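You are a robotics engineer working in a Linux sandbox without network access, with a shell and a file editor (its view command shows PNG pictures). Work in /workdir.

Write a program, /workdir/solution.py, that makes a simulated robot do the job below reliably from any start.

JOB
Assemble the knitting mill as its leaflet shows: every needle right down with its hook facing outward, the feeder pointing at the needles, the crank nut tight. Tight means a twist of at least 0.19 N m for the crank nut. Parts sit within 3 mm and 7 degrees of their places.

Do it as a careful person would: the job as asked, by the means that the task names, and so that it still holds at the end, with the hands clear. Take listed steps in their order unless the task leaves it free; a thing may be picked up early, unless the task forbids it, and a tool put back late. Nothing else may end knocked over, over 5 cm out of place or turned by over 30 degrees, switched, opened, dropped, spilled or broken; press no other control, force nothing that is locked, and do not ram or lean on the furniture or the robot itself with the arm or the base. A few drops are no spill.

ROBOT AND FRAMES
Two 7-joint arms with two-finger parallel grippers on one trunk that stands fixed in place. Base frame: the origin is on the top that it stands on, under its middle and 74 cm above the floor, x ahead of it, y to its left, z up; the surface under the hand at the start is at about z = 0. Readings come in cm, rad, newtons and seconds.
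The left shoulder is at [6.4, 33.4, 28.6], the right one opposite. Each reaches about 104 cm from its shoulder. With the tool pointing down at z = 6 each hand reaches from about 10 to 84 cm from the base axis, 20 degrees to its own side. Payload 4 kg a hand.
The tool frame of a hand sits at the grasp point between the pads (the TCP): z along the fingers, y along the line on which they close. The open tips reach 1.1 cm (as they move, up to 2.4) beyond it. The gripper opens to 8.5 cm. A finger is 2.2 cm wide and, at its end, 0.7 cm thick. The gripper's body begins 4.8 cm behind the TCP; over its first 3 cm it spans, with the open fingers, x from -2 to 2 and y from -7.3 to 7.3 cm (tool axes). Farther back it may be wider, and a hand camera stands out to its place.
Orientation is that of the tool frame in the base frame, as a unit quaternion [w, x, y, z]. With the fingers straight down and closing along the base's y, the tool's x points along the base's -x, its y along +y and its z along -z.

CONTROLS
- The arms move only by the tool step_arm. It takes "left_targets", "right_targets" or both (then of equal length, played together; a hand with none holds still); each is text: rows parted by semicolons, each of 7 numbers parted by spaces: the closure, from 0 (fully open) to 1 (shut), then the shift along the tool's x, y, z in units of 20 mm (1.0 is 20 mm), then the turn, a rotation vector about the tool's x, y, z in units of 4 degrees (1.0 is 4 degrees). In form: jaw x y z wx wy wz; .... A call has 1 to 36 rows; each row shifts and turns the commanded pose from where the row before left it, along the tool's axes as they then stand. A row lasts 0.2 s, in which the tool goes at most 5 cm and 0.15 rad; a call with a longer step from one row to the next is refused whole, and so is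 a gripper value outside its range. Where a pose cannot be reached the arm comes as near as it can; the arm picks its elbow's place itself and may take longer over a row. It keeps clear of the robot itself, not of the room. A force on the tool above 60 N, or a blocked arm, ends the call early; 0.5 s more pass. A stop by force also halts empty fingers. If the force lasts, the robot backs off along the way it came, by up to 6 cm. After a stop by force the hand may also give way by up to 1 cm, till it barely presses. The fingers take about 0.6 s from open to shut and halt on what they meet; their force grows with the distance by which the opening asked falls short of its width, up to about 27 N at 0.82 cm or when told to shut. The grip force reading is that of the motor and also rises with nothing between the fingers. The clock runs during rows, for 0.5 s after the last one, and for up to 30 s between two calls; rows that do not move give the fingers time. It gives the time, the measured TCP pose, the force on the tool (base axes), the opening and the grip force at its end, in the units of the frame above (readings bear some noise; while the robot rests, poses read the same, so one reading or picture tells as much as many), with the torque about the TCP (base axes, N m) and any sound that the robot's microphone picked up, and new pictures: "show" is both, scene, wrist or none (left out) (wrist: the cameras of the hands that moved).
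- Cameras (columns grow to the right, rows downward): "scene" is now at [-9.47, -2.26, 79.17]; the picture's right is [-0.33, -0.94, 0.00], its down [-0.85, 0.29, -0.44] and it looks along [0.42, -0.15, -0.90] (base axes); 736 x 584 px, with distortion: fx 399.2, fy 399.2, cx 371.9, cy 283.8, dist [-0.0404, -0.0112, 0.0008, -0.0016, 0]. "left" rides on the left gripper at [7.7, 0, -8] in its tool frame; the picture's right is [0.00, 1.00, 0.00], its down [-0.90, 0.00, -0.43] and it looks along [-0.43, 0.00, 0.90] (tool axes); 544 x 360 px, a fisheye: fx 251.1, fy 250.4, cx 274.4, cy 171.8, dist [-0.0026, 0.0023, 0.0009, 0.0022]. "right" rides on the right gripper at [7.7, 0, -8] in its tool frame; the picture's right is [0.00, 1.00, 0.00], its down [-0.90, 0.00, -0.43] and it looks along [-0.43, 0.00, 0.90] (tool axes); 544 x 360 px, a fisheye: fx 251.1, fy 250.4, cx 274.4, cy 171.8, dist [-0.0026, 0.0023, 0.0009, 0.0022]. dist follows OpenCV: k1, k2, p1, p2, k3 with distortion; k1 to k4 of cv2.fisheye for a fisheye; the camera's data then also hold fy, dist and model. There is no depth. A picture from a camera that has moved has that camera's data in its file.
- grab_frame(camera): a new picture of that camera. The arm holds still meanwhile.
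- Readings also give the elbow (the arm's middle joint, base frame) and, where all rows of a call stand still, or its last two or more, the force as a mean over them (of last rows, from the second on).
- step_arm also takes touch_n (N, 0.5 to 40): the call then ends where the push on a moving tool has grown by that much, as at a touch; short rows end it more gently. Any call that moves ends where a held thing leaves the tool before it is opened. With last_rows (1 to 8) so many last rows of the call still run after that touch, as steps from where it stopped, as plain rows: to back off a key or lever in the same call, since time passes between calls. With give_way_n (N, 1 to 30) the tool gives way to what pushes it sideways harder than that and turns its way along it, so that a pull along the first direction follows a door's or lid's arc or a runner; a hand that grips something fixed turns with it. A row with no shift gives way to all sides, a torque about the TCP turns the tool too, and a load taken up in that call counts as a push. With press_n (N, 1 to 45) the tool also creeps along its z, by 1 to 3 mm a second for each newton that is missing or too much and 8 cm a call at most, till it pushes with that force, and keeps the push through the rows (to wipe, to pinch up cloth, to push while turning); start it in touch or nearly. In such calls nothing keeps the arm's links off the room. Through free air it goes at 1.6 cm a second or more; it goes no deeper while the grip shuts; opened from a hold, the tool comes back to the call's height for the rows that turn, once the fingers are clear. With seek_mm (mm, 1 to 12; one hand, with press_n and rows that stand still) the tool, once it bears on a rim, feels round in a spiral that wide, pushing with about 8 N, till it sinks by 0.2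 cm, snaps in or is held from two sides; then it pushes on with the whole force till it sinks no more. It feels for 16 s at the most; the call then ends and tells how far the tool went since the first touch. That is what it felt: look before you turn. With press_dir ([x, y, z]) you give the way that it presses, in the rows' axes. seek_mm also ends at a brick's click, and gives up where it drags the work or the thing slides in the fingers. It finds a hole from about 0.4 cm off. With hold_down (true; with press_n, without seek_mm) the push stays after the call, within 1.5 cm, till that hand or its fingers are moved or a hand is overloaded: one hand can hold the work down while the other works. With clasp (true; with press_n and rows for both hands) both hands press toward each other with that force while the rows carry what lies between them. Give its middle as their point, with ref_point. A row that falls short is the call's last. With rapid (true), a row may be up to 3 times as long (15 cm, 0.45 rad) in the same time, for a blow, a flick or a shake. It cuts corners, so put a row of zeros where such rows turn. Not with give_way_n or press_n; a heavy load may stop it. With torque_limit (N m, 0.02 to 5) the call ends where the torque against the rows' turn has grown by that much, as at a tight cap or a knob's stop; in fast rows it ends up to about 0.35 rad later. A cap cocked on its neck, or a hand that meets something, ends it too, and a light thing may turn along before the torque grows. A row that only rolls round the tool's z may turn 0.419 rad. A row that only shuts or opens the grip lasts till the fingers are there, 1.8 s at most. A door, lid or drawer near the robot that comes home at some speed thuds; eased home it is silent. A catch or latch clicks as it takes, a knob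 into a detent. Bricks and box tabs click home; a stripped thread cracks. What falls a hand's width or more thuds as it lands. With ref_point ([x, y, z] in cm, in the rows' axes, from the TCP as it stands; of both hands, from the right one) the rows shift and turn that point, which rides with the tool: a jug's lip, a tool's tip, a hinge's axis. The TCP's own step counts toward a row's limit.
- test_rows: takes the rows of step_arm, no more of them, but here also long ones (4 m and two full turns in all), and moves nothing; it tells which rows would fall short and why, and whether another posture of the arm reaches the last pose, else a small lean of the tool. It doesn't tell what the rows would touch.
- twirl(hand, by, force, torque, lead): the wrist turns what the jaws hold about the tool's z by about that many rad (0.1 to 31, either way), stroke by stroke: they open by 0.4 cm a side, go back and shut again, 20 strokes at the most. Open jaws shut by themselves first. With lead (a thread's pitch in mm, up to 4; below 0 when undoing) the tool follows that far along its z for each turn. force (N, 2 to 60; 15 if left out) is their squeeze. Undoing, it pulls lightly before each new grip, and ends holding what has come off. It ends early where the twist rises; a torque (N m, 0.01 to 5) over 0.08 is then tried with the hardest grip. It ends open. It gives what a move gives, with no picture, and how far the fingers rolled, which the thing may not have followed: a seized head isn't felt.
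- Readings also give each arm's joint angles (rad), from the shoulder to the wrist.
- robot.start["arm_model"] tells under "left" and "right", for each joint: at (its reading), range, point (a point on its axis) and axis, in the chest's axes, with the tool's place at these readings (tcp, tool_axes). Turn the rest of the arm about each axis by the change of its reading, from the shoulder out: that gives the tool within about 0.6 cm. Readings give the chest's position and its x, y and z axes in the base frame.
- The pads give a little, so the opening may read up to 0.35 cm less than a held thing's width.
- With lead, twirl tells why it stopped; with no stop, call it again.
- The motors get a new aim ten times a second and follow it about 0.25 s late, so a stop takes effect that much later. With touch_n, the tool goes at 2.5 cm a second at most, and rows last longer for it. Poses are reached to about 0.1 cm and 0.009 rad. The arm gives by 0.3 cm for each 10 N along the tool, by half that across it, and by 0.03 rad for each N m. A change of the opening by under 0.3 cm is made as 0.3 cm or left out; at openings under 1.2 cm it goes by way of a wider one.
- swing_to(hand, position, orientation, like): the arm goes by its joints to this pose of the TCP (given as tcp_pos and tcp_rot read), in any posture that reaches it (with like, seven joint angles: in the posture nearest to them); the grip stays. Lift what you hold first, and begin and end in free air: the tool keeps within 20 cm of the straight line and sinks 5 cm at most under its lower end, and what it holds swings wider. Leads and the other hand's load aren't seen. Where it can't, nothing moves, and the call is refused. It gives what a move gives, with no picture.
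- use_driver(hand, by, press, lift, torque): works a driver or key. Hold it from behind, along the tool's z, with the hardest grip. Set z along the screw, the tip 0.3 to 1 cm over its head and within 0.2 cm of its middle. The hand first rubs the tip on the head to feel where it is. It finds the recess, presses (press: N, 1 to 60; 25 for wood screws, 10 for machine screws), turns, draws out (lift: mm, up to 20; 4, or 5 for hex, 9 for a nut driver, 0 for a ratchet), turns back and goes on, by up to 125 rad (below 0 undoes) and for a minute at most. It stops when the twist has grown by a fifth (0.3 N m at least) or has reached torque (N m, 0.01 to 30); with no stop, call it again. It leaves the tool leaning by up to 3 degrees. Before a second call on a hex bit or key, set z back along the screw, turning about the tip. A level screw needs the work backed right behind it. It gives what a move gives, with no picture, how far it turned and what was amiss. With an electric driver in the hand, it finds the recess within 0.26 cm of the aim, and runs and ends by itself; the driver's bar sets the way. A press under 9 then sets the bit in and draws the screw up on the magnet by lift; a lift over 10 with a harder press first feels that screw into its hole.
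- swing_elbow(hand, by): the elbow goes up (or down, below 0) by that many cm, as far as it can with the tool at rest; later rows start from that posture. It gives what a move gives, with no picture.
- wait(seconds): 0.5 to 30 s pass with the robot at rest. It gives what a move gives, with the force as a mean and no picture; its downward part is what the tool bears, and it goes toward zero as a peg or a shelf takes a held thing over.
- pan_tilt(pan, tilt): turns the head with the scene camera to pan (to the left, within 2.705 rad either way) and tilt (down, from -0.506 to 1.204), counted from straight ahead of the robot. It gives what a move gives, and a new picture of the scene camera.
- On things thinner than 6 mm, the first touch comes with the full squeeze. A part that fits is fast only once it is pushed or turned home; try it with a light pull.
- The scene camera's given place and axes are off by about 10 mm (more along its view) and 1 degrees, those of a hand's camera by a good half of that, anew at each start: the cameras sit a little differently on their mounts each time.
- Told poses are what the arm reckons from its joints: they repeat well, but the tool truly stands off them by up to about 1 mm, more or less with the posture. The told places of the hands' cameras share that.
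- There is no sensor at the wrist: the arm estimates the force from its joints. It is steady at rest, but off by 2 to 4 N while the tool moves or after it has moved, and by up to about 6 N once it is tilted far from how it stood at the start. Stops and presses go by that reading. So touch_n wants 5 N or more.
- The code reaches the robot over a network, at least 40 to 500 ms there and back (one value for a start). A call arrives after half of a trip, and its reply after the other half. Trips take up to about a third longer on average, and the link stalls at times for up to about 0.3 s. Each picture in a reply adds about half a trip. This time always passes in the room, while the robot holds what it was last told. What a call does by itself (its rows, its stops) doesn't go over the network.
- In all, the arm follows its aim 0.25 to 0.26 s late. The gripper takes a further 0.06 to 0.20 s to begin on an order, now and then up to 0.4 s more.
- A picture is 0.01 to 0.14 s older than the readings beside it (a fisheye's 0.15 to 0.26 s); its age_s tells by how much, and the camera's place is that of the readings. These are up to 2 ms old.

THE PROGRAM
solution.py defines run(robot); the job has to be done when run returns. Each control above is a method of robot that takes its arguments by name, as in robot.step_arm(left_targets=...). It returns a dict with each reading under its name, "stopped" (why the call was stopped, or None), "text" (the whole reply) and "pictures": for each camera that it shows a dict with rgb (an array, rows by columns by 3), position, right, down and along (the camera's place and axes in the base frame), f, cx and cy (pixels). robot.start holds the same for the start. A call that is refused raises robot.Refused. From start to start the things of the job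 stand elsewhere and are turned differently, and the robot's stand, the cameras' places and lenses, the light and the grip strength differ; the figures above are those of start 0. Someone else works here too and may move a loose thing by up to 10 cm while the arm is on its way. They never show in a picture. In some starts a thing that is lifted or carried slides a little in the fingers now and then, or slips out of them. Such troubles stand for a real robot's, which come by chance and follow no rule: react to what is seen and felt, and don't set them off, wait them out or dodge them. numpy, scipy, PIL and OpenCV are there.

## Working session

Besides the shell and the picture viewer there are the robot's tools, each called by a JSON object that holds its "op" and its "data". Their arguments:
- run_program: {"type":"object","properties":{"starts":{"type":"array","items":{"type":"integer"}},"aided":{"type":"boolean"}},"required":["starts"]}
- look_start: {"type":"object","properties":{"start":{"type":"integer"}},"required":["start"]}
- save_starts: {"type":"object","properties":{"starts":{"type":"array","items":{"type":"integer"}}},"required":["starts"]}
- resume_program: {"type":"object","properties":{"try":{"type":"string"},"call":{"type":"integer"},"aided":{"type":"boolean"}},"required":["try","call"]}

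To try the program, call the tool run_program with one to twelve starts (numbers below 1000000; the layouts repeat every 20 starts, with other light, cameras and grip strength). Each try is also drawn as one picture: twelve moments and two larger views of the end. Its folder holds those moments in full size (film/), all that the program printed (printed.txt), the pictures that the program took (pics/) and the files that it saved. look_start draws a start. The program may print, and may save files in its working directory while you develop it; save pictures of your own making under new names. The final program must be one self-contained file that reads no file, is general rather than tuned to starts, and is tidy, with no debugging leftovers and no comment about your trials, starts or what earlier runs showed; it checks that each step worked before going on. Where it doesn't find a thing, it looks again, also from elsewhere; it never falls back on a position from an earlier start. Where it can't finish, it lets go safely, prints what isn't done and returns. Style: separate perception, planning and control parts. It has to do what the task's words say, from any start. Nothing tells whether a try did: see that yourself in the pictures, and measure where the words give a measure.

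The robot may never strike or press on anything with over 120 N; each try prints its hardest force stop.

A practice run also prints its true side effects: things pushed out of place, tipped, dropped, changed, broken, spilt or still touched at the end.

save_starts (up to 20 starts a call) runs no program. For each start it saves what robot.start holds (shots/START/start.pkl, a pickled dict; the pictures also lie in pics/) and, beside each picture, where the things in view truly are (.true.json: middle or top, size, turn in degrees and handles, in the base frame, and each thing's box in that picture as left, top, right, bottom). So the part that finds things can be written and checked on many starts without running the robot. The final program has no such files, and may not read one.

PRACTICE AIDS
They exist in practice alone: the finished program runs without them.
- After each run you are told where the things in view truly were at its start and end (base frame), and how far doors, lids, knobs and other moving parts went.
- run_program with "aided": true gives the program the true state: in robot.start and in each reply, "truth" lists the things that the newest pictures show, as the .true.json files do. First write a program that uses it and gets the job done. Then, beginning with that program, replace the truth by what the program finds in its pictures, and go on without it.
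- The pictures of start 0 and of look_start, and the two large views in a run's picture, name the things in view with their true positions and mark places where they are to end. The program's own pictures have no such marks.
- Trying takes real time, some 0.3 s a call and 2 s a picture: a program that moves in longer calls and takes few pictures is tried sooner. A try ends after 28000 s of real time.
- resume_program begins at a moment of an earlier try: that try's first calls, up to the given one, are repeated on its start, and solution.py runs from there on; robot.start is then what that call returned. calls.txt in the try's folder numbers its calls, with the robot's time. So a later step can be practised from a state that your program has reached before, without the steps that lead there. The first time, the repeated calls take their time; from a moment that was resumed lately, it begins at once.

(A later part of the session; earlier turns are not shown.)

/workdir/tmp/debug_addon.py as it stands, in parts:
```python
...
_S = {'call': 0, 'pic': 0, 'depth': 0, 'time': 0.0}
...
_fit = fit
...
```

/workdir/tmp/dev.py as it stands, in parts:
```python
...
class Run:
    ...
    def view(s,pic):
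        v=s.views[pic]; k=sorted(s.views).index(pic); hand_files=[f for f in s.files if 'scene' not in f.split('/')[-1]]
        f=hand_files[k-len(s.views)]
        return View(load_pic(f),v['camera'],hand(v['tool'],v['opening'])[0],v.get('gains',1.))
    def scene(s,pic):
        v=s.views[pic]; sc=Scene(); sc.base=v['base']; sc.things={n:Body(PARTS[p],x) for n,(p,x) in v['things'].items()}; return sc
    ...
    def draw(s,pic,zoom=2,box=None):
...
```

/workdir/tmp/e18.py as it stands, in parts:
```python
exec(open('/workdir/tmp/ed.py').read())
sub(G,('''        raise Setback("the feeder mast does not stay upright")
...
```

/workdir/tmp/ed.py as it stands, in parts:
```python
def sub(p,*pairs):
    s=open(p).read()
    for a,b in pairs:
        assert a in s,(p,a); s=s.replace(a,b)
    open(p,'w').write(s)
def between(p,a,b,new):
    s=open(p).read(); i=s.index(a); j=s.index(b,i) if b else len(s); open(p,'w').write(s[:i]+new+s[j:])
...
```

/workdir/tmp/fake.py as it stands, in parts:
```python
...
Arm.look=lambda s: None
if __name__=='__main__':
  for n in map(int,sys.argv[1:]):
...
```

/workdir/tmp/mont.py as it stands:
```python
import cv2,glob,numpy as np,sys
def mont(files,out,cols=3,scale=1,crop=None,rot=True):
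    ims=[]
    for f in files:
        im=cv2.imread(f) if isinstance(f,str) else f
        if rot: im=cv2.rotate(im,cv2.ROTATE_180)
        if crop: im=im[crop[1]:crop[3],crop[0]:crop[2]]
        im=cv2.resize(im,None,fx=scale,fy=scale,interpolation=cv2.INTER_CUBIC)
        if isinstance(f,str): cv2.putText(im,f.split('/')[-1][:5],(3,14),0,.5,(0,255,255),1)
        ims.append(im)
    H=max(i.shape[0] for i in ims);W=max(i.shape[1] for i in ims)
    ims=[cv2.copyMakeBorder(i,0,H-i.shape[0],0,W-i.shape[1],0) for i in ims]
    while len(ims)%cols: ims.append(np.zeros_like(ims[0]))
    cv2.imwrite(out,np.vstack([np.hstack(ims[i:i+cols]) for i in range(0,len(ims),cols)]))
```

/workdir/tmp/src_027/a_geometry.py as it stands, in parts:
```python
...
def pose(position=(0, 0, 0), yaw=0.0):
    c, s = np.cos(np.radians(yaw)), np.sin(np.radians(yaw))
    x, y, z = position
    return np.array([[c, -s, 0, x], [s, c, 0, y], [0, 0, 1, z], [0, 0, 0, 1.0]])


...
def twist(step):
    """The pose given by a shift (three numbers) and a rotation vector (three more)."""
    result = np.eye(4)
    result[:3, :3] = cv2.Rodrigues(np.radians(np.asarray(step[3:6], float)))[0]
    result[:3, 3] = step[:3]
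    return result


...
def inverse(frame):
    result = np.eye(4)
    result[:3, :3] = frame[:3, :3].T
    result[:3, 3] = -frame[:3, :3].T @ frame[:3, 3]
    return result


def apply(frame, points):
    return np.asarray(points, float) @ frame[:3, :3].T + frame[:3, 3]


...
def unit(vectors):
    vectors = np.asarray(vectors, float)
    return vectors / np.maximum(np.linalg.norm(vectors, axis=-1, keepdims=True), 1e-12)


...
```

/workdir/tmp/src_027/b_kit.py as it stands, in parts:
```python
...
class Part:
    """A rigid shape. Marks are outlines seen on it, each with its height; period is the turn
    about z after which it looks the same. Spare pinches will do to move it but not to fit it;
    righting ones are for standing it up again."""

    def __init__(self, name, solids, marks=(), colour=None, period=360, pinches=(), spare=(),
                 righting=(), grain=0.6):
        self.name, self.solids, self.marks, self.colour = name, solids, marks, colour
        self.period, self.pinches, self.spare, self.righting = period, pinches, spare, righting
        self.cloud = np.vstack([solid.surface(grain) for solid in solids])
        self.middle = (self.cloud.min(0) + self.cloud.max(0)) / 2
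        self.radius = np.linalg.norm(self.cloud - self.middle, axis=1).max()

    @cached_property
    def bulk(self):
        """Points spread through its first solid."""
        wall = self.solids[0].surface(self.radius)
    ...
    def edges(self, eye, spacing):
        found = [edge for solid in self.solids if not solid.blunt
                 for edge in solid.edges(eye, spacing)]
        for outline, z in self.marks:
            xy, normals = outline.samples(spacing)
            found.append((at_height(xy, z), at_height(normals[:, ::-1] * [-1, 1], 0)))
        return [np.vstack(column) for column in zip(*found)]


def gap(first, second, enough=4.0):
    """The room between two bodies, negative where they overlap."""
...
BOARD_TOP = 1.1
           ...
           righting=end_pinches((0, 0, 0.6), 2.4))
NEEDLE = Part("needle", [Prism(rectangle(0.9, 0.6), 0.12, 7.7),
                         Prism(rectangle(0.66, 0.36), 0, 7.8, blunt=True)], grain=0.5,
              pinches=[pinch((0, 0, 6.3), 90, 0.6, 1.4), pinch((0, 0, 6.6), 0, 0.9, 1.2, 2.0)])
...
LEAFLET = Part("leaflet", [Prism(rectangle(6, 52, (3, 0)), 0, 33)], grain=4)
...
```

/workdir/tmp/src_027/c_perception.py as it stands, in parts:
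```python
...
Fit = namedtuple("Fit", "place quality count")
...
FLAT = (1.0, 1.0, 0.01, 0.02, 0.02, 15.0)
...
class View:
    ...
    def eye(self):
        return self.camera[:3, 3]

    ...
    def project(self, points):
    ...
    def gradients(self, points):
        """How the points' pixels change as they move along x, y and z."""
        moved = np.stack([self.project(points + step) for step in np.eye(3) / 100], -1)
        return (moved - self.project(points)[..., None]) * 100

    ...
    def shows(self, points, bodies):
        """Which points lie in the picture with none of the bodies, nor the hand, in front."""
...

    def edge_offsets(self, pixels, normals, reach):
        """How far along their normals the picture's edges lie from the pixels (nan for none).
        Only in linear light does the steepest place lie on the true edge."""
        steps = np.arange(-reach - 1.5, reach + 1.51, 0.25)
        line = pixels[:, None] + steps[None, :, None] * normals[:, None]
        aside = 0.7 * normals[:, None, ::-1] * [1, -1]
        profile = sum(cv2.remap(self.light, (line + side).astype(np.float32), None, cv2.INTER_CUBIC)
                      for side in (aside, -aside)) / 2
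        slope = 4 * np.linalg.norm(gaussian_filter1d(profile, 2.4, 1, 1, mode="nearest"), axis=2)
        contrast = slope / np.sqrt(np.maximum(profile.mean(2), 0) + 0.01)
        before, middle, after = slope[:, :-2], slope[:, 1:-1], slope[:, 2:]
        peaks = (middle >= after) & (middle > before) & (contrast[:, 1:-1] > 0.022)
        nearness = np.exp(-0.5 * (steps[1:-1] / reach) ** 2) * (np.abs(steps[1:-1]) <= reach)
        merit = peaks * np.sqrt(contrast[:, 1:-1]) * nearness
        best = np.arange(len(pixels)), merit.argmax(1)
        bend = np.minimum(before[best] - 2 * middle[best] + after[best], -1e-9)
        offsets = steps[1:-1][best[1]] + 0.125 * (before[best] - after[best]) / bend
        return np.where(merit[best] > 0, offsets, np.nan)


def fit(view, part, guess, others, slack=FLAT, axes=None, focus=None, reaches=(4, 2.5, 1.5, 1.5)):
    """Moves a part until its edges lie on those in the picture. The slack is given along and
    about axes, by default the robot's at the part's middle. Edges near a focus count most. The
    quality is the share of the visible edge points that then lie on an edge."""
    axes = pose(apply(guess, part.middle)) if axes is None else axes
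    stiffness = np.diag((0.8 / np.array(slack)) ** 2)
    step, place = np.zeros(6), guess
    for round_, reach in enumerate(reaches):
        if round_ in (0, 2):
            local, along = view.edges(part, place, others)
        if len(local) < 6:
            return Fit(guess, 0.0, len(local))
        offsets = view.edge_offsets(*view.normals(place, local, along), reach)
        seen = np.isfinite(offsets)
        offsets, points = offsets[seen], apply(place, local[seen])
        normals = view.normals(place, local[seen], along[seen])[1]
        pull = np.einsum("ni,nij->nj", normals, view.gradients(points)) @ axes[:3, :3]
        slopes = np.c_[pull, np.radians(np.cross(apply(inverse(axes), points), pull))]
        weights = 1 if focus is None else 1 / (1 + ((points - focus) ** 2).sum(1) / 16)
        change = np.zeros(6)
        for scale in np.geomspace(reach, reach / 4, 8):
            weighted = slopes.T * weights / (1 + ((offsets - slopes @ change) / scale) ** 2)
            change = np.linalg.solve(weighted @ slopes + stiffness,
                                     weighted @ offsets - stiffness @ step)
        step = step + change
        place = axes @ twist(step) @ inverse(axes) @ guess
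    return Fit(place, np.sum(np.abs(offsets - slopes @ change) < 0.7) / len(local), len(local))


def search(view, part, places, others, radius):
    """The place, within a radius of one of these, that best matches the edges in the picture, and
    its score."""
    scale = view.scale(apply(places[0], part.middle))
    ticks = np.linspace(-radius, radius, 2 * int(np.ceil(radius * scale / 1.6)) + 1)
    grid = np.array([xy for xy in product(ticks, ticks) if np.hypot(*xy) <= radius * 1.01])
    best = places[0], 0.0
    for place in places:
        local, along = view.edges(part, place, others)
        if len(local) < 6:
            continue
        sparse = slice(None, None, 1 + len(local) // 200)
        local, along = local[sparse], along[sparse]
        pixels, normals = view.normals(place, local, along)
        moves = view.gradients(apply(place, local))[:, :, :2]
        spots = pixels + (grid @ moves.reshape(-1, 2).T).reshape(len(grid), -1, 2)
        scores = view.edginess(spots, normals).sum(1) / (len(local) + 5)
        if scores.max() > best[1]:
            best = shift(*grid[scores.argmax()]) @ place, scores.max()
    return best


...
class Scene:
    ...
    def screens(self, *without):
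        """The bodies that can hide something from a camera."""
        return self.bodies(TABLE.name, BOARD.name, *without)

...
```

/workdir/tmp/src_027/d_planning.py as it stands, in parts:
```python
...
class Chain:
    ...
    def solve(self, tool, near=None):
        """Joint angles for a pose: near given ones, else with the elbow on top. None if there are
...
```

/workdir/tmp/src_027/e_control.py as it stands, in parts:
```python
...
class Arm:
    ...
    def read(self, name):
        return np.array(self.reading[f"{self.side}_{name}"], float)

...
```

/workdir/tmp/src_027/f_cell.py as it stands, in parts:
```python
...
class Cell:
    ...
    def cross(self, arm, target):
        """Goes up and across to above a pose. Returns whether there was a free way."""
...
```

```bash
cd /workdir && cat tmp/dev.py tmp/ed.py build.py tmp/debug_addon.py tmp/x_data.py && ls runs
```

```text
import sys,glob,json,pickle,time
sys.path.insert(0,'/workdir/tmp')
for _f in sorted(glob.glob('/workdir/src/[a-z]_*.py')): exec(compile(open(_f).read(),_f,'exec'))
from mont import mont
np.set_printoptions(precision=2,suppress=True,linewidth=160)
MOUNT=from_axes([[0,1,0],[-.9026,0,-.4305],[-.4305,0,.9026]],[7.7,0,-8])
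PARTS={p.name:p for p in list(globals().values()) if isinstance(p,Part) and p is not MAST_IN_HOLDER}; PARTS['MIH']=MAST_IN_HOLDER
def load_pic(f):
    c=json.load(open(f.replace('.png','.json'))); c['rgb']=cv2.imread(f)[...,::-1]; return c
def load_view(f,corr=np.eye(4),opening=8.5):
    c=load_pic(f); cam=told_camera(c)
    return View(c,cam@corr,hand(cam@inverse(MOUNT),opening)[0] if c['model']=='fisheye' else None)
class Run:
    def __init__(s,r):
        s.dir=glob.glob(f'/workdir/runs/{r}*')[0]; d=pickle.load(open(s.dir+'/debug.pkl','rb')); s.fits,s.ck=d['fits'],d['ck']
        s.views={v['pic']:v for v in s.fits if v['kind']=='view'}
        s.files=sorted(f for f in glob.glob(s.dir+'/pics/*.png') if not f.split('/')[-1].startswith('000_'))
    def file(s,pic):
        v=s.views[pic]
        for f in s.files:
            if v['side'] in f.split('/')[-1]:
                c=json.load(open(f.replace('.png','.json')))
                if abs(np.linalg.norm(np.array(c['position'])-v['tool'][:3,3])-11.1)<.4 and np.linalg.norm(np.array(c['position'])-(v['tool']@MOUNT)[:3,3])<.2:
                    yield f
    def view(s,pic):
        v=s.views[pic]; k=sorted(s.views).index(pic); hand_files=[f for f in s.files if 'scene' not in f.split('/')[-1]]
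        f=hand_files[k-len(s.views)]
        return View(load_pic(f),v['camera'],hand(v['tool'],v['opening'])[0],v.get('gains',1.))
    def scene(s,pic):
        v=s.views[pic]; sc=Scene(); sc.base=v['base']; sc.things={n:Body(PARTS[p],x) for n,(p,x) in v['things'].items()}; return sc
    def load(s,pic):
        v=s.views[pic]; return Body(PARTS[v['load'][0]],v['load'][1]),v['contact']
    def draw(s,pic,zoom=2,box=None):
        view=s.view(pic); sc=s.scene(pic); last={}
        for f in s.fits:
            if f['kind']!='view' and f['pic']==pic: last[f['part']]=f
        items=[]
        for n,f in last.items():
            o=[b for b in sc.screens() if b.part is not UNSEEN and not (b.part.name==PARTS[n].name and distance(b.place,f['place'])<2)]+[Body(PARTS[m],g['place']) for m,g in last.items() if g['kind']=='held' and m!=n]
            items.append((PARTS[n],f['place'],[] if f['kind']=='held' else o))
        im=overlay(view,items,zoom)
        if box: im=im[box[1]*zoom:box[3]*zoom,box[0]*zoom:box[2]*zoom].copy()
        cv2.putText(im,str(pic),(3,14),0,.5,(0,255,255),1); return im
def overlay(view,items,zoom=2,box=None):
    im=cv2.resize(np.ascontiguousarray(view.picture['rgb'][...,::-1]),None,fx=zoom,fy=zoom,interpolation=cv2.INTER_CUBIC); allp=[]
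    for part,place,others in items:
        l,a=view.edges(part,place,others)
        if not len(l): continue
        p,n=view.normals(place,l,a); o=view.edge_offsets(p,n,1.5); allp.append(p)
        for u,e in zip(p,o): cv2.circle(im,tuple(np.round((u+.5)*zoom-.5).astype(int)),1,(0,255,0) if abs(e)<.7 else (0,0,255) if np.isfinite(e) else (255,0,255),-1)
    if box and allp:
        p=np.vstack(allp); c=(p.min(0)+p.max(0))/2*zoom
        im=cv2.getRectSubPix(im,(box,box),tuple(np.round(c)+.5))
    return im
def show(p): return '(%.2f %.2f %.2f yaw %.1f tilt %.1f)'%(*p[:3,3],yaw_of(p),tilt_of(p))
def truth(s):
    T={}
    for c in ('scene','left','right'):
        for t in json.load(open(f'/workdir/shots/{s}/pics/000_{c}.true.json'))['things']: T.setdefault(t['name'],t)
    m=T['feeder mast']['centre']; T['disc']=np.array([m[0]-13.9,m[1]-3,4.3]); return T
def zoomed(r,pic,point,rad=40,z=6,draw=True,g=.7):
    v=r.view(pic); c=np.round(v.project(np.array([point]))[0]).astype(int); c=np.clip(c,rad,[544-rad,360-rad])
    box=(c[0]-rad,c[1]-rad,c[0]+rad,c[1]+rad)
    if draw: im=r.draw(pic,z,box)
    else: im=cv2.resize(np.ascontiguousarray(v.picture['rgb'][box[1]:box[3],box[0]:box[2],::-1]),None,fx=z,fy=z,interpolation=cv2.INTER_CUBIC)
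    return (255*(im/255.)**g).astype(np.uint8)
def sub(p,*pairs):
    s=open(p).read()
    for a,b in pairs:
        assert a in s,(p,a); s=s.replace(a,b)
    open(p,'w').write(s)
def between(p,a,b,new):
    s=open(p).read(); i=s.index(a); j=s.index(b,i) if b else len(s); open(p,'w').write(s[:i]+new+s[j:])
A,B,C,D,E,F,G=[__import__('glob').glob('/workdir/src/%s_*.py'%k)[0] for k in 'abcdefg']
"""build.py [final] [stop=N] [resume=RUN:CALL] [extra=file]"""
import sys,glob,pickle,base64
a=dict((x.split('=')+[1])[:2] for x in sys.argv[1:])
s=''.join(open(f).read() for f in sorted(glob.glob('/workdir/src/[a-z]_*.py')))
if 'final' not in a:
    d=open('/workdir/tmp/debug_addon.py').read()
    if 'stop' in a: d=d.replace('_STOP_AFTER = 99','_STOP_AFTER = '+a['stop'])
    if 'resume' in a:
        r,c=a['resume'].split(':'); f=glob.glob(f'/workdir/runs/{r}*/debug.pkl')[0]
        d=d.replace('_RESUME = None','_RESUME = '+repr(base64.b64encode(pickle.dumps(pickle.load(open(f,'rb'))['ck'][int(c)]))))
    if 'extra' in a: d+=open(a['extra']).read()
    s+=d
compile(s,'solution.py','exec'); open('/workdir/solution.py','w').write(s); print(len(s.splitlines()),'lines')


# ---------------------------------------------------------------- development only
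import pickle as _pk, base64 as _b64, time as _time, traceback as _tb
_RESUME = None
_STOP_AFTER = 99
_LOG = []; _FITS = []; _CK = {}
_S = {'call': 0, 'pic': 0, 'depth': 0, 'time': 0.0}
def _show(p): return '(%.2f %.2f %.2f y%.1f t%.1f)' % (*p[:3, 3], yaw_of(p), tilt_of(p))
def _v(v, n=2): return '[' + ' '.join(f'{x:.{n}f}' for x in v) + ']'
def _log(s): _LOG.append(f"{_S['call']:4d} {_S['time']:6.1f} {s}")
class _Proxy:
    def __init__(s, r): s._r = r; s.start = r.start; s.Refused = r.Refused
    def __getattr__(s, name):
        f = getattr(s._r, name)
        def g(**k):
            try: r = f(**k)
            except s._r.Refused as e:
                _S['call'] += 1; _log(f'   . {name} REFUSED {e}'); raise
            _S['call'] += 1; _S['time'] = r.get('time', _S['time'])
            side = k.get('hand') or k.get('camera') or ('left' if 'left_targets' in k else 'right')
            if name in ('grab_frame', 'pan_tilt'): _S['pic'] += 1; _log(f"   . pic {_S['pic']} {side if name == 'grab_frame' else 'scene'}")
            else:
                o = {a: b for a, b in k.items() if a in ('touch_n', 'press_n', 'seek_mm', 'by', 'torque')}
                snd = [l for l in r['text'].split('\n') if 'sound' in l.lower() or 'microphone' in l.lower() or 'rolled' in l]
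                _log(f"   . {name[:5]} {side[0]} {o or ''} {_v(r[side+'_tcp_pos'])} F{_v(r[side+'_force'],0)} op{r[side+'_opening']} {(r['stopped'] or '')[:70]} {snd or ''}")
            return r
        return g
def _body(b): return (b.part.name if b.part is not MAST_IN_HOLDER else 'MIH', b.place)
_PARTS = {p.name: p for p in list(globals().values()) if isinstance(p, Part) and p is not MAST_IN_HOLDER}; _PARTS['MIH'] = MAST_IN_HOLDER
_View_init = View.__init__
def _vi(s, *a, **k): _View_init(s, *a, **k); s.index = _S['pic']
View.__init__ = _vi
_look = Arm.look
def _lk(s):
    v = _look(s); job = _S['job']
    _FITS.append(dict(kind='view', pic=v.index, call=_S['call'], side=s.side, camera=v.camera, gains=s.gains, tool=v.tool, opening=s.opening, base=job.scene.base,
                      things={n: _body(b) for n, b in job.scene.things.items()}, load=_body(s.load) if s.load else None, contact=s.contact))
    return v
Arm.look = _lk
_fit = fit
def _wrap_fit(name):
    f = globals()[name]
    def g(view, *a, **k):
        _S['depth'] += 1; t = _time.process_time()
        try: r = f(view, *a, **k)
        finally: _S['depth'] -= 1
        if _S['depth'] == 0:
            if name == 'track': part, guess = a[0][a[1]]
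            elif name == 'refit': part, guess = a[0][a[1]].part, a[2]
            elif name == 'sight_base': part, guess = BASE, a[0]
            elif name == 'held': part, guess = a[0].part, view.tool @ a[0].place
            elif name == 'fit': part, guess = a[0], a[1]
            else: part, guess = a[0], None
            for x in (r if isinstance(r, list) else [r]):
                if name == 'held':
                    if x is None: _log(' held NONE'); continue
                    q = _fit(view, part, x, [], (0.001,) * 6, reaches=(1.5,)); x = q._replace(place=x)
                d = ''
                if guess is not None:
                    ax = view.tool @ a[1] if name == 'held' else pose(guess[:3, 3])
                    d = 'd' + _v(untwist(inverse(ax) @ x.place @ inverse(guess) @ ax))
                _log(f' {name} p{view.index} {part.name} q{x.quality:.2f} n{x.count} {_show(x.place)} {d} {_time.process_time()-t:.1f}s')
                _FITS.append(dict(kind=name, pic=view.index, part=_body(Body(part, x.place))[0], place=x.place, guess=guess, q=x.quality))
            if isinstance(r, list) and not r and view.index > 8: _log(f' {name} p{view.index} {part.name} none')
        return r
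    globals()[name] = g
for _n in _WRAPPED if '_WRAPPED' in globals() else ('fit', 'track', 'held', 'find', 'refit', 'sight_base', 'find_fallen'):
    if _n in globals(): _wrap_fit(_n)
_cm = camera_mount
def camera_mount(v, s, m):
    r = _cm(v, s, m); _log(f' mount d{_v(untwist(inverse(m) @ r[0]))} base {_show(r[1])} misfit {r[2]:.1f}'); return r
_plan = Assembly.plan
def _pl(s, name, step, *a, **k):
    t = _time.process_time(); r = _plan(s, name, step, *a, **k); tool = s.scene[name].place @ r[1].tool
    _log(f'plan {name} {r[0].side} w{r[1].width} lean{180-tilt_of(tool):.0f} at {_v(tool[:3,3],1)} cam{_v(tool[:2,0],1)} to {r[2].host.name} {_v(r[3][:2,3],0)} seat{yaw_of(r[3]):.0f} {_time.process_time()-t:.1f}s'); return r
Assembly.plan = _pl
_SB = Setback.__init__
def _sb(s, *a): _SB(s, *a); _log(f'SETBACK {a[0]}')
Setback.__init__ = _sb
def _state(job):
    seats = {n: [(i, j) for i, st in enumerate(STEPS) for j, x in enumerate(st.seats) if x is seat][0] for n, seat in job.fitted.items()}
    return dict(S={k: _S[k] for k in ('call', 'pic', 'time')}, base=job.scene.base, things={n: _body(b) for n, b in job.scene.things.items()}, fitted=seats, taken=set(job.taken), tight=job.nut_tight, current=job.current,
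                start=_S['start'], arms=[dict(mount=a.mount, gains=a.gains, aim=a.aim, closure=a.closure, width=a.width, contact=a.contact, load=_body(a.load) if a.load else None) for a in job.arms])
_mount = Assembly.mount
class _Stop(BaseException): pass
def _mt(s, step):
    _CK[_S['call']] = _state(s); _log(f'== CHECKPOINT step {len(s.fitted)} {step.part.name}')
    if len(s.fitted) >= _STOP_AFTER: raise _Stop()
    return _mount(s, step)
Assembly.mount = _mt
_rec = Assembly.recover
def _rc(s, *a):
    _CK[_S['call']] = _state(s); _log('== CHECKPOINT recover'); return _rec(s, *a)
Assembly.recover = _rc
_init = Assembly.__init__
def _in(s, robot):
    _S['job'] = s; now = robot.start
    if _RESUME:
        st = _pk.loads(_b64.b64decode(_RESUME)); robot.start = st['start']
    _S['start'] = {k: v for k, v in robot.start.items() if k != 'pictures'}
    _S['start']['pictures'] = {c: {k: v for k, v in p.items() if k != 'rgb'} for c, p in robot.start['pictures'].items()}
    _init(s, robot)
    if _RESUME:
        _S.update(st['S']); s.scene.base = st['base']; s.scene.things = {n: Body(_PARTS[p], x) for n, (p, x) in st['things'].items()}
        s.fitted = {n: STEPS[i].seats[j] for n, (i, j) in st['fitted'].items()}
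        for a, d in zip(s.arms, st['arms']):
            a.__dict__.update(d); a.reading = now
            if a.load: a.load = Body(_PARTS[a.load[0]], a.load[1])
        s.survey = lambda: None; s.find_base = lambda: s.scene.base; s.taken = st.get('taken', set(s.fitted)); s.nut_tight = st.get('tight', len(s.fitted) > 3); s.current = st.get('current')
Assembly.__init__ = _in
_run = run
def run(robot):
    t = _time.time()
    try: _run(_Proxy(robot))
    except _Stop: pass
    except Exception: e = _tb.format_exc(); _log(e); print(e[-120:])
    finally:
        _CK[_S['call']] = _state(_S['job'])
        _log(f'END wall {_time.time()-t:.0f}s cpu {_time.process_time():.0f}s')
        open('log.txt', 'w').write('\n'.join(_LOG) + '\n'); _pk.dump(dict(fits=_FITS, ck=_CK), open('debug.pkl', 'wb'))
        print(_LOG[-1], 'fitted', len(_S['job'].fitted), 'setbacks', sum('SETBACK' in l for l in _LOG))

def _data(s):
    rng = np.random.default_rng(int(_S['time'] * 10))
    for step in [STEPS[4]] * 5 + [STEPS[-2]]:
        name = s.current = s.next_name(step)
        try:
            arm, leg, seat = s.fetch(name, step)
            start, end, joints = crossing(arm, raised(s.goal(arm, leg, seat), leg.entry + 1.3), s.obstacles(arm))
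            arm.move(start)
            k = rng.uniform(0.05, 0.97); q = arm.joints + k * (joints - arm.joints)
            arm.swing(arm.chain.forward(q)[0], q)
            here = np.r_[(arm.aim @ arm.load.place)[:2, 3], 4]
            arm.open_to(arm.width + 1.0)
            s.fitted[name] = STEPS[0].seats[0]
            pics = []; T = []
            for tool in circuit(arm, here, 26, s.obstacles(arm)):
                s.travel(arm, tool); pics.append(arm.look().index); T.append(_S['truth'])
            _FITS.append(dict(kind='truth', pic=-1, part=step.part.name, name=name, here=here, pics=pics, truth=T))
        except Setback: s.fitted[name] = STEPS[0].seats[0]; s.recover()
_ga = _Proxy.__getattr__
def _g2(s, name):
    f = _ga(s, name)
    def g(**k):
        r = f(**k); _S['truth'] = r.get('truth'); return r
    return g
_Proxy.__getattr__ = _g2
Assembly.build = _data
002_start2
003_start2
004_start2
005_start2
006_start2
007_start2
008_start2
009_start2
010_start2
011_start2
012_start2
013_start2
014_start0
015_start0
016_start15
017_start100
017_start101
017_start105
017_start115
018_start120
018_start121
018_start123
018_start135
019_start140
019_start141
019_start143
019_start145
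019_start152
020_start141
021_start123
021_start141
021_start145
022_start160
022_start161
022_start164
022_start166
022_start167
022_start168
022_start169
022_start171
024_start168
025_start168
026_start169
027_start168
028_start182
028_start184
028_start187
028_start190
029_start190
```

```bash
cd /workdir && python build.py final && cd tmp && cat > t52.py <<'E'
from dev import *
print(cv2.__version__, hasattr(cv2,'createLineSegmentDetector'))
r=Run('029_start190')
for f in r.fits:
    if f['kind']=='truth':
        print(f['name'],f['pics'],f['here'])
        for t in (f['truth'][0] or []):
            if ('needle' in t['name'] and 'cyl' not in t['name'] and 'rack' not in t['name'] or 'mast' in t['name']) and (abs(t['centre'][2]-5.0)>.2): print('    ',t['name'],t['centre'],t.get('yaw'),t.get('tilt'))
ims=[r.view(p).picture['rgb'][...,::-1] for p in (57,58)]
cv2.imwrite('v043.png',np.hstack(ims))
E
python t52.py
```

```text
1835 lines
4.12.0 True
needle 4 [37, 38, 39] [ 28.49 -21.41   4.  ]
     mill needle [32.0, 3.8, 10.9] -90.0 0
     mill needle [29.6, 4.4, 10.9] -120.0 0
     mill needle [28.5, -21.5, 7.0] -86.0 0
     feeder mast [46.0, 11.6, 6.0] -90.0 0
needle 3 [42, 43, 44] [33.83  3.41  4.  ]
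     mill needle [40.3, 0.1, 3.9] -84.0 132
     mill needle [32.0, 3.8, 10.9] -90.0 0
     mill needle [29.6, 4.4, 10.9] -120.0 0
     mill needle [28.5, -21.6, 7.0] -86.0 0
     feeder mast [46.0, 11.6, 6.0] -90.0 0
needle 5 [47, 48, 49] [34.44  3.61  4.  ]
     mill needle [40.9, 0.3, 3.6] -85.0 126
     mill needle [32.0, 3.8, 10.9] -90.0 0
     mill needle [29.6, 4.4, 10.9] -120.0 0
     mill needle [36.9, -2.0, 4.8] -53.0 90
     mill needle [28.5, -21.6, 7.0] -86.0 0
     feeder mast [46.0, 11.6, 6.0] -90.0 0
needle 7 [52, 53, 54] [ 32.66 -21.43   4.  ]
     mill needle [40.9, 0.3, 3.6] -85.0 126
     mill needle [32.0, 3.8, 10.9] -90.0 0
     mill needle [29.6, 4.4, 10.9] -120.0 0
     mill needle [36.9, -2.0, 4.8] -53.0 90
     mill needle [28.5, -21.6, 7.0] -86.0 0
     mill needle [32.7, -21.5, 7.0] -85.0 1
     feeder mast [46.0, 11.6, 6.0] -90.0 0
needle 6 [57, 58, 59] [ 26.64 -13.78   4.  ]
     mill needle [40.9, 0.3, 3.6] -85.0 126
     mill needle [32.0, 3.8, 10.9] -90.0 0
     mill needle [29.6, 4.4, 10.9] -120.0 0
     mill needle [26.6, -13.9, 7.0] -86.0 0
     mill needle [36.9, -2.0, 4.8] -53.0 90
     mill needle [28.5, -21.6, 7.0] -86.0 0
     mill needle [32.7, -21.5, 7.0] -85.0 0
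     feeder mast [46.0, 11.6, 6.0] -90.0 0
feeder mast [62, 63, 64] [43.78 12.57  4.  ]
     mill needle [40.9, 0.3, 3.6] -85.0 126
     mill needle [32.0, 3.8, 10.9] -90.0 0
     mill needle [29.6, 4.4, 10.9] -120.0 0
     mill needle [26.6, -13.9, 7.0] -86.0 0
     mill needle [36.9, -2.0, 4.8] -53.0 90
     mill needle [28.5, -21.6, 7.0] -86.0 0
     mill needle [32.7, -21.5, 7.0] -85.0 0
     feeder mast [43.8, 12.6, 6.0] -86.0 0
```

View /workdir/tmp/v043.png

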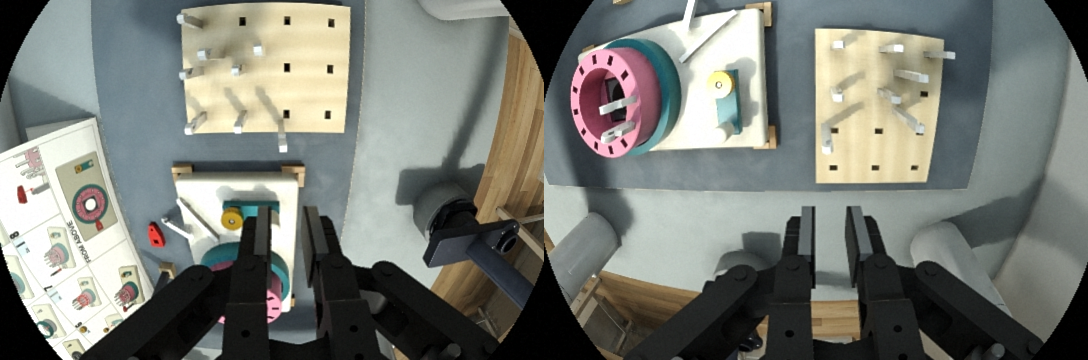

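```bash
cd /workdir && cat > tmp/e19.py <<'E'
exec(open('/workdir/tmp/ed.py').read())
import re
sub(C,('''    def edge_offsets(self, pixels, normals, reach):''','''    def pulls(self, place, local, along, reach):
        """Those edge points that have an edge in the picture nearby, how far off it lies, and how
        their moving along x, y and z would close the gap."""
        pixels, normals = self.normals(place, local, along)
        offsets = self.edge_offsets(pixels, normals, reach)
        seen = np.isfinite(offsets)
        points = apply(place, local[seen])
        return points, offsets[seen], np.einsum("ni,nij->nj", normals[seen], self.gradients(points))

    def edge_offsets(self, pixels, normals, reach):'''))
between(C,'def fit(view,','def search(','''def fit(views, part, guess, others, slack=FLAT, axes=None, focus=None, reaches=(4, 2.5, 1.5, 1.5)):
    """Moves a part until its edges lie on those in the pictures. The slack is given along and
    about axes, by default the robot's at the part's middle. Edges near a focus count most. The
    quality is the share of the visible edge points that then lie on an edge."""
    axes = pose(apply(guess, part.middle)) if axes is None else axes
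    stiffness = np.diag((0.8 / np.array(slack)) ** 2)
    step, place = np.zeros(6), guess
    for round_, reach in enumerate(reaches):
        if round_ in (0, 2):
            edges = [(view, *view.edges(part, place, others)) for view in views]
        count = sum(len(local) for _, local, _ in edges)
        if count < 6:
            return Fit(guess, 0.0, count)
        pulls = [view.pulls(place, local, along, reach) for view, local, along in edges
                 if len(local)]
        points, offsets, pull = map(np.concatenate, zip(*pulls))
        pull = pull @ axes[:3, :3]
        slopes = np.c_[pull, np.radians(np.cross(apply(inverse(axes), points), pull))]
        weights = 1 if focus is None else 1 / (1 + ((points - focus) ** 2).sum(1) / 16)
        change = np.zeros(6)
        for scale in np.geomspace(reach, reach / 4, 8):
            weighted = slopes.T * weights / (1 + ((offsets - slopes @ change) / scale) ** 2)
            change = np.linalg.solve(weighted @ slopes + stiffness,
                                     weighted @ offsets - stiffness @ step)
        step = step + change
        place = axes @ twist(step) @ inverse(axes) @ guess
    return Fit(place, np.sum(np.abs(offsets - slopes @ change) < 0.7) / count, count)


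''')
for f in (C,G):
    s=open(f).read(); s=re.sub(r'(?<![a-z])fit\(view,','fit([view],',s); open(f,'w').write(s)
sub(B,('''    """A rigid shape. Marks are outlines seen on it, each with its height; period is the turn
    about z after which it looks the same. Spare pinches will do to move it but not to fit it;
    righting ones are for standing it up again."""

    def __init__(self, name, solids, marks=(), colour=None, period=360, pinches=(), spare=(),
                 righting=(), grain=0.6):
        self.name, self.solids, self.marks, self.colour = name, solids, marks, colour
''','''    """A rigid shape. Marks are outlines seen on it, each with its height, and lines are further
    straight edges; period is the turn about z after which it looks the same. Spare pinches will
    do to move it but not to fit it; righting ones are for when it has fallen over."""

    def __init__(self, name, solids, marks=(), lines=(), colour=None, period=360, pinches=(),
                 spare=(), righting=(), grain=0.6):
        self.name, self.solids, self.colour = name, solids, colour
        self.marks, self.lines = marks, np.array(lines, float)
'''),
('''        return [np.vstack(column) for column in zip(*found)]
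''','''        for start, end in self.lines:
            count = 1 + int(np.linalg.norm(end - start) / spacing)
            found.append((np.linspace(start, end, count + 2)[1:-1], [unit(end - start)] * count))
        return [np.vstack(column) for column in zip(*found)]
'''),
('''NEEDLE = Part("needle", [''','''# A needle's hook is a notch in its +x side.
NOTCH = [(0.45, 5.7), (-0.05, 6.3), (-0.05, 7.0), (0.25, 7.0), (0.25, 6.7), (0.45, 6.7)]
HOOK = ([[(x, y, z) for x, z in ends] for ends in zip(NOTCH, NOTCH[1:]) for y in (-0.3, 0.3)]
        + [[(x, -0.3, z), (x, 0.3, z)] for x, z in (NOTCH[0], NOTCH[-1])])
NEEDLE = Part("needle", ['''),
('''0, 7.8, blunt=True)], grain=0.5,''','''0, 7.8, blunt=True)], lines=HOOK, grain=0.5,'''))
sub('/workdir/tmp/debug_addon.py',("        if _S['depth'] == 0:\n","        if isinstance(view, list): view = view[-1]\n        if _S['depth'] == 0:\n"),("_fit(view, part, x,","_fit([view], part, x,"))
E
python tmp/e19.py && awk 'length>100{print FILENAME": "FNR}' src/*.py; cd tmp && cat > rods.py <<'E'
from dev import *
def rays(view,pixels):
    flat=(pixels-view.centre)/view.focal
    angle=np.maximum(np.linalg.norm(flat,axis=-1,keepdims=True),1e-9)
    return unit(np.concatenate([flat,angle/np.tan(angle)],-1))@view.camera[:3,:3].T
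def streaks(view,bodies,draw=None):
    known=np.zeros(view.rgb.shape[:2],np.uint8)
    for b in bodies:
        l,a=view.edges(*b,[o for o in bodies if o is not b])
        if len(l):
            for p in np.round(view.project(apply(b.place,l))).astype(int): cv2.circle(known,p,2,1,-1)
    grey=np.uint8(255*view.rgb.min(2))
    ends=cv2.createLineSegmentDetector(scale=1.0).detect(cv2.GaussianBlur(grey,(0,0),.6))[0].reshape(-1,2,2)
    ends=ends[np.linalg.norm(ends[:,1]-ends[:,0],axis=1)>9]
    t=np.clip(np.round(np.linspace(ends[:,0],ends[:,1],7)).astype(int),0,np.array(known.shape[::-1])-1)
    ends=ends[known[t[...,1],t[...,0]].mean(0)<.6]
    r=rays(view,ends); mid=unit(r.sum(1)); ok=mid[:,2]<-.5
    pts=view.eye+mid*((BOARD_TOP-view.eye[2])/np.minimum(mid[:,2],-.5))[:,None]
    ok&=view.shows(pts,[b for b in bodies if b.part is LEAFLET])
    if draw is not None: draw.append(ends[ok])
    return r[ok]
def cases(run):
    r=Run(run)
    for f in r.fits:
        if f['kind']=='truth' and len(f['pics'])>1:
            yield r,f,[r.view(p) for p in f['pics']],r.scene(f['pics'][0])
if __name__=='__main__':
    r,f,views,sc=list(cases('029_start190'))[4]
    ims=[]
    for v in views[:2]:
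        d=[]; t=time.time(); s=streaks(v,sc.screens(),d); print(len(s),time.time()-t)
        im=cv2.resize(v.picture['rgb'][...,::-1],None,fx=2,fy=2,interpolation=cv2.INTER_CUBIC)
        for a,b in d[0]: cv2.line(im,np.int32(a*2+.5),np.int32(b*2+.5),(0,0,255),1)
        ims.append(im[:520,100:900])
    cv2.imwrite('v044.png',np.hstack(ims))
E
python rods.py
```

```text
src/c_perception.py: 428
112 0.10063648223876953
122 0.09918975830078125
```

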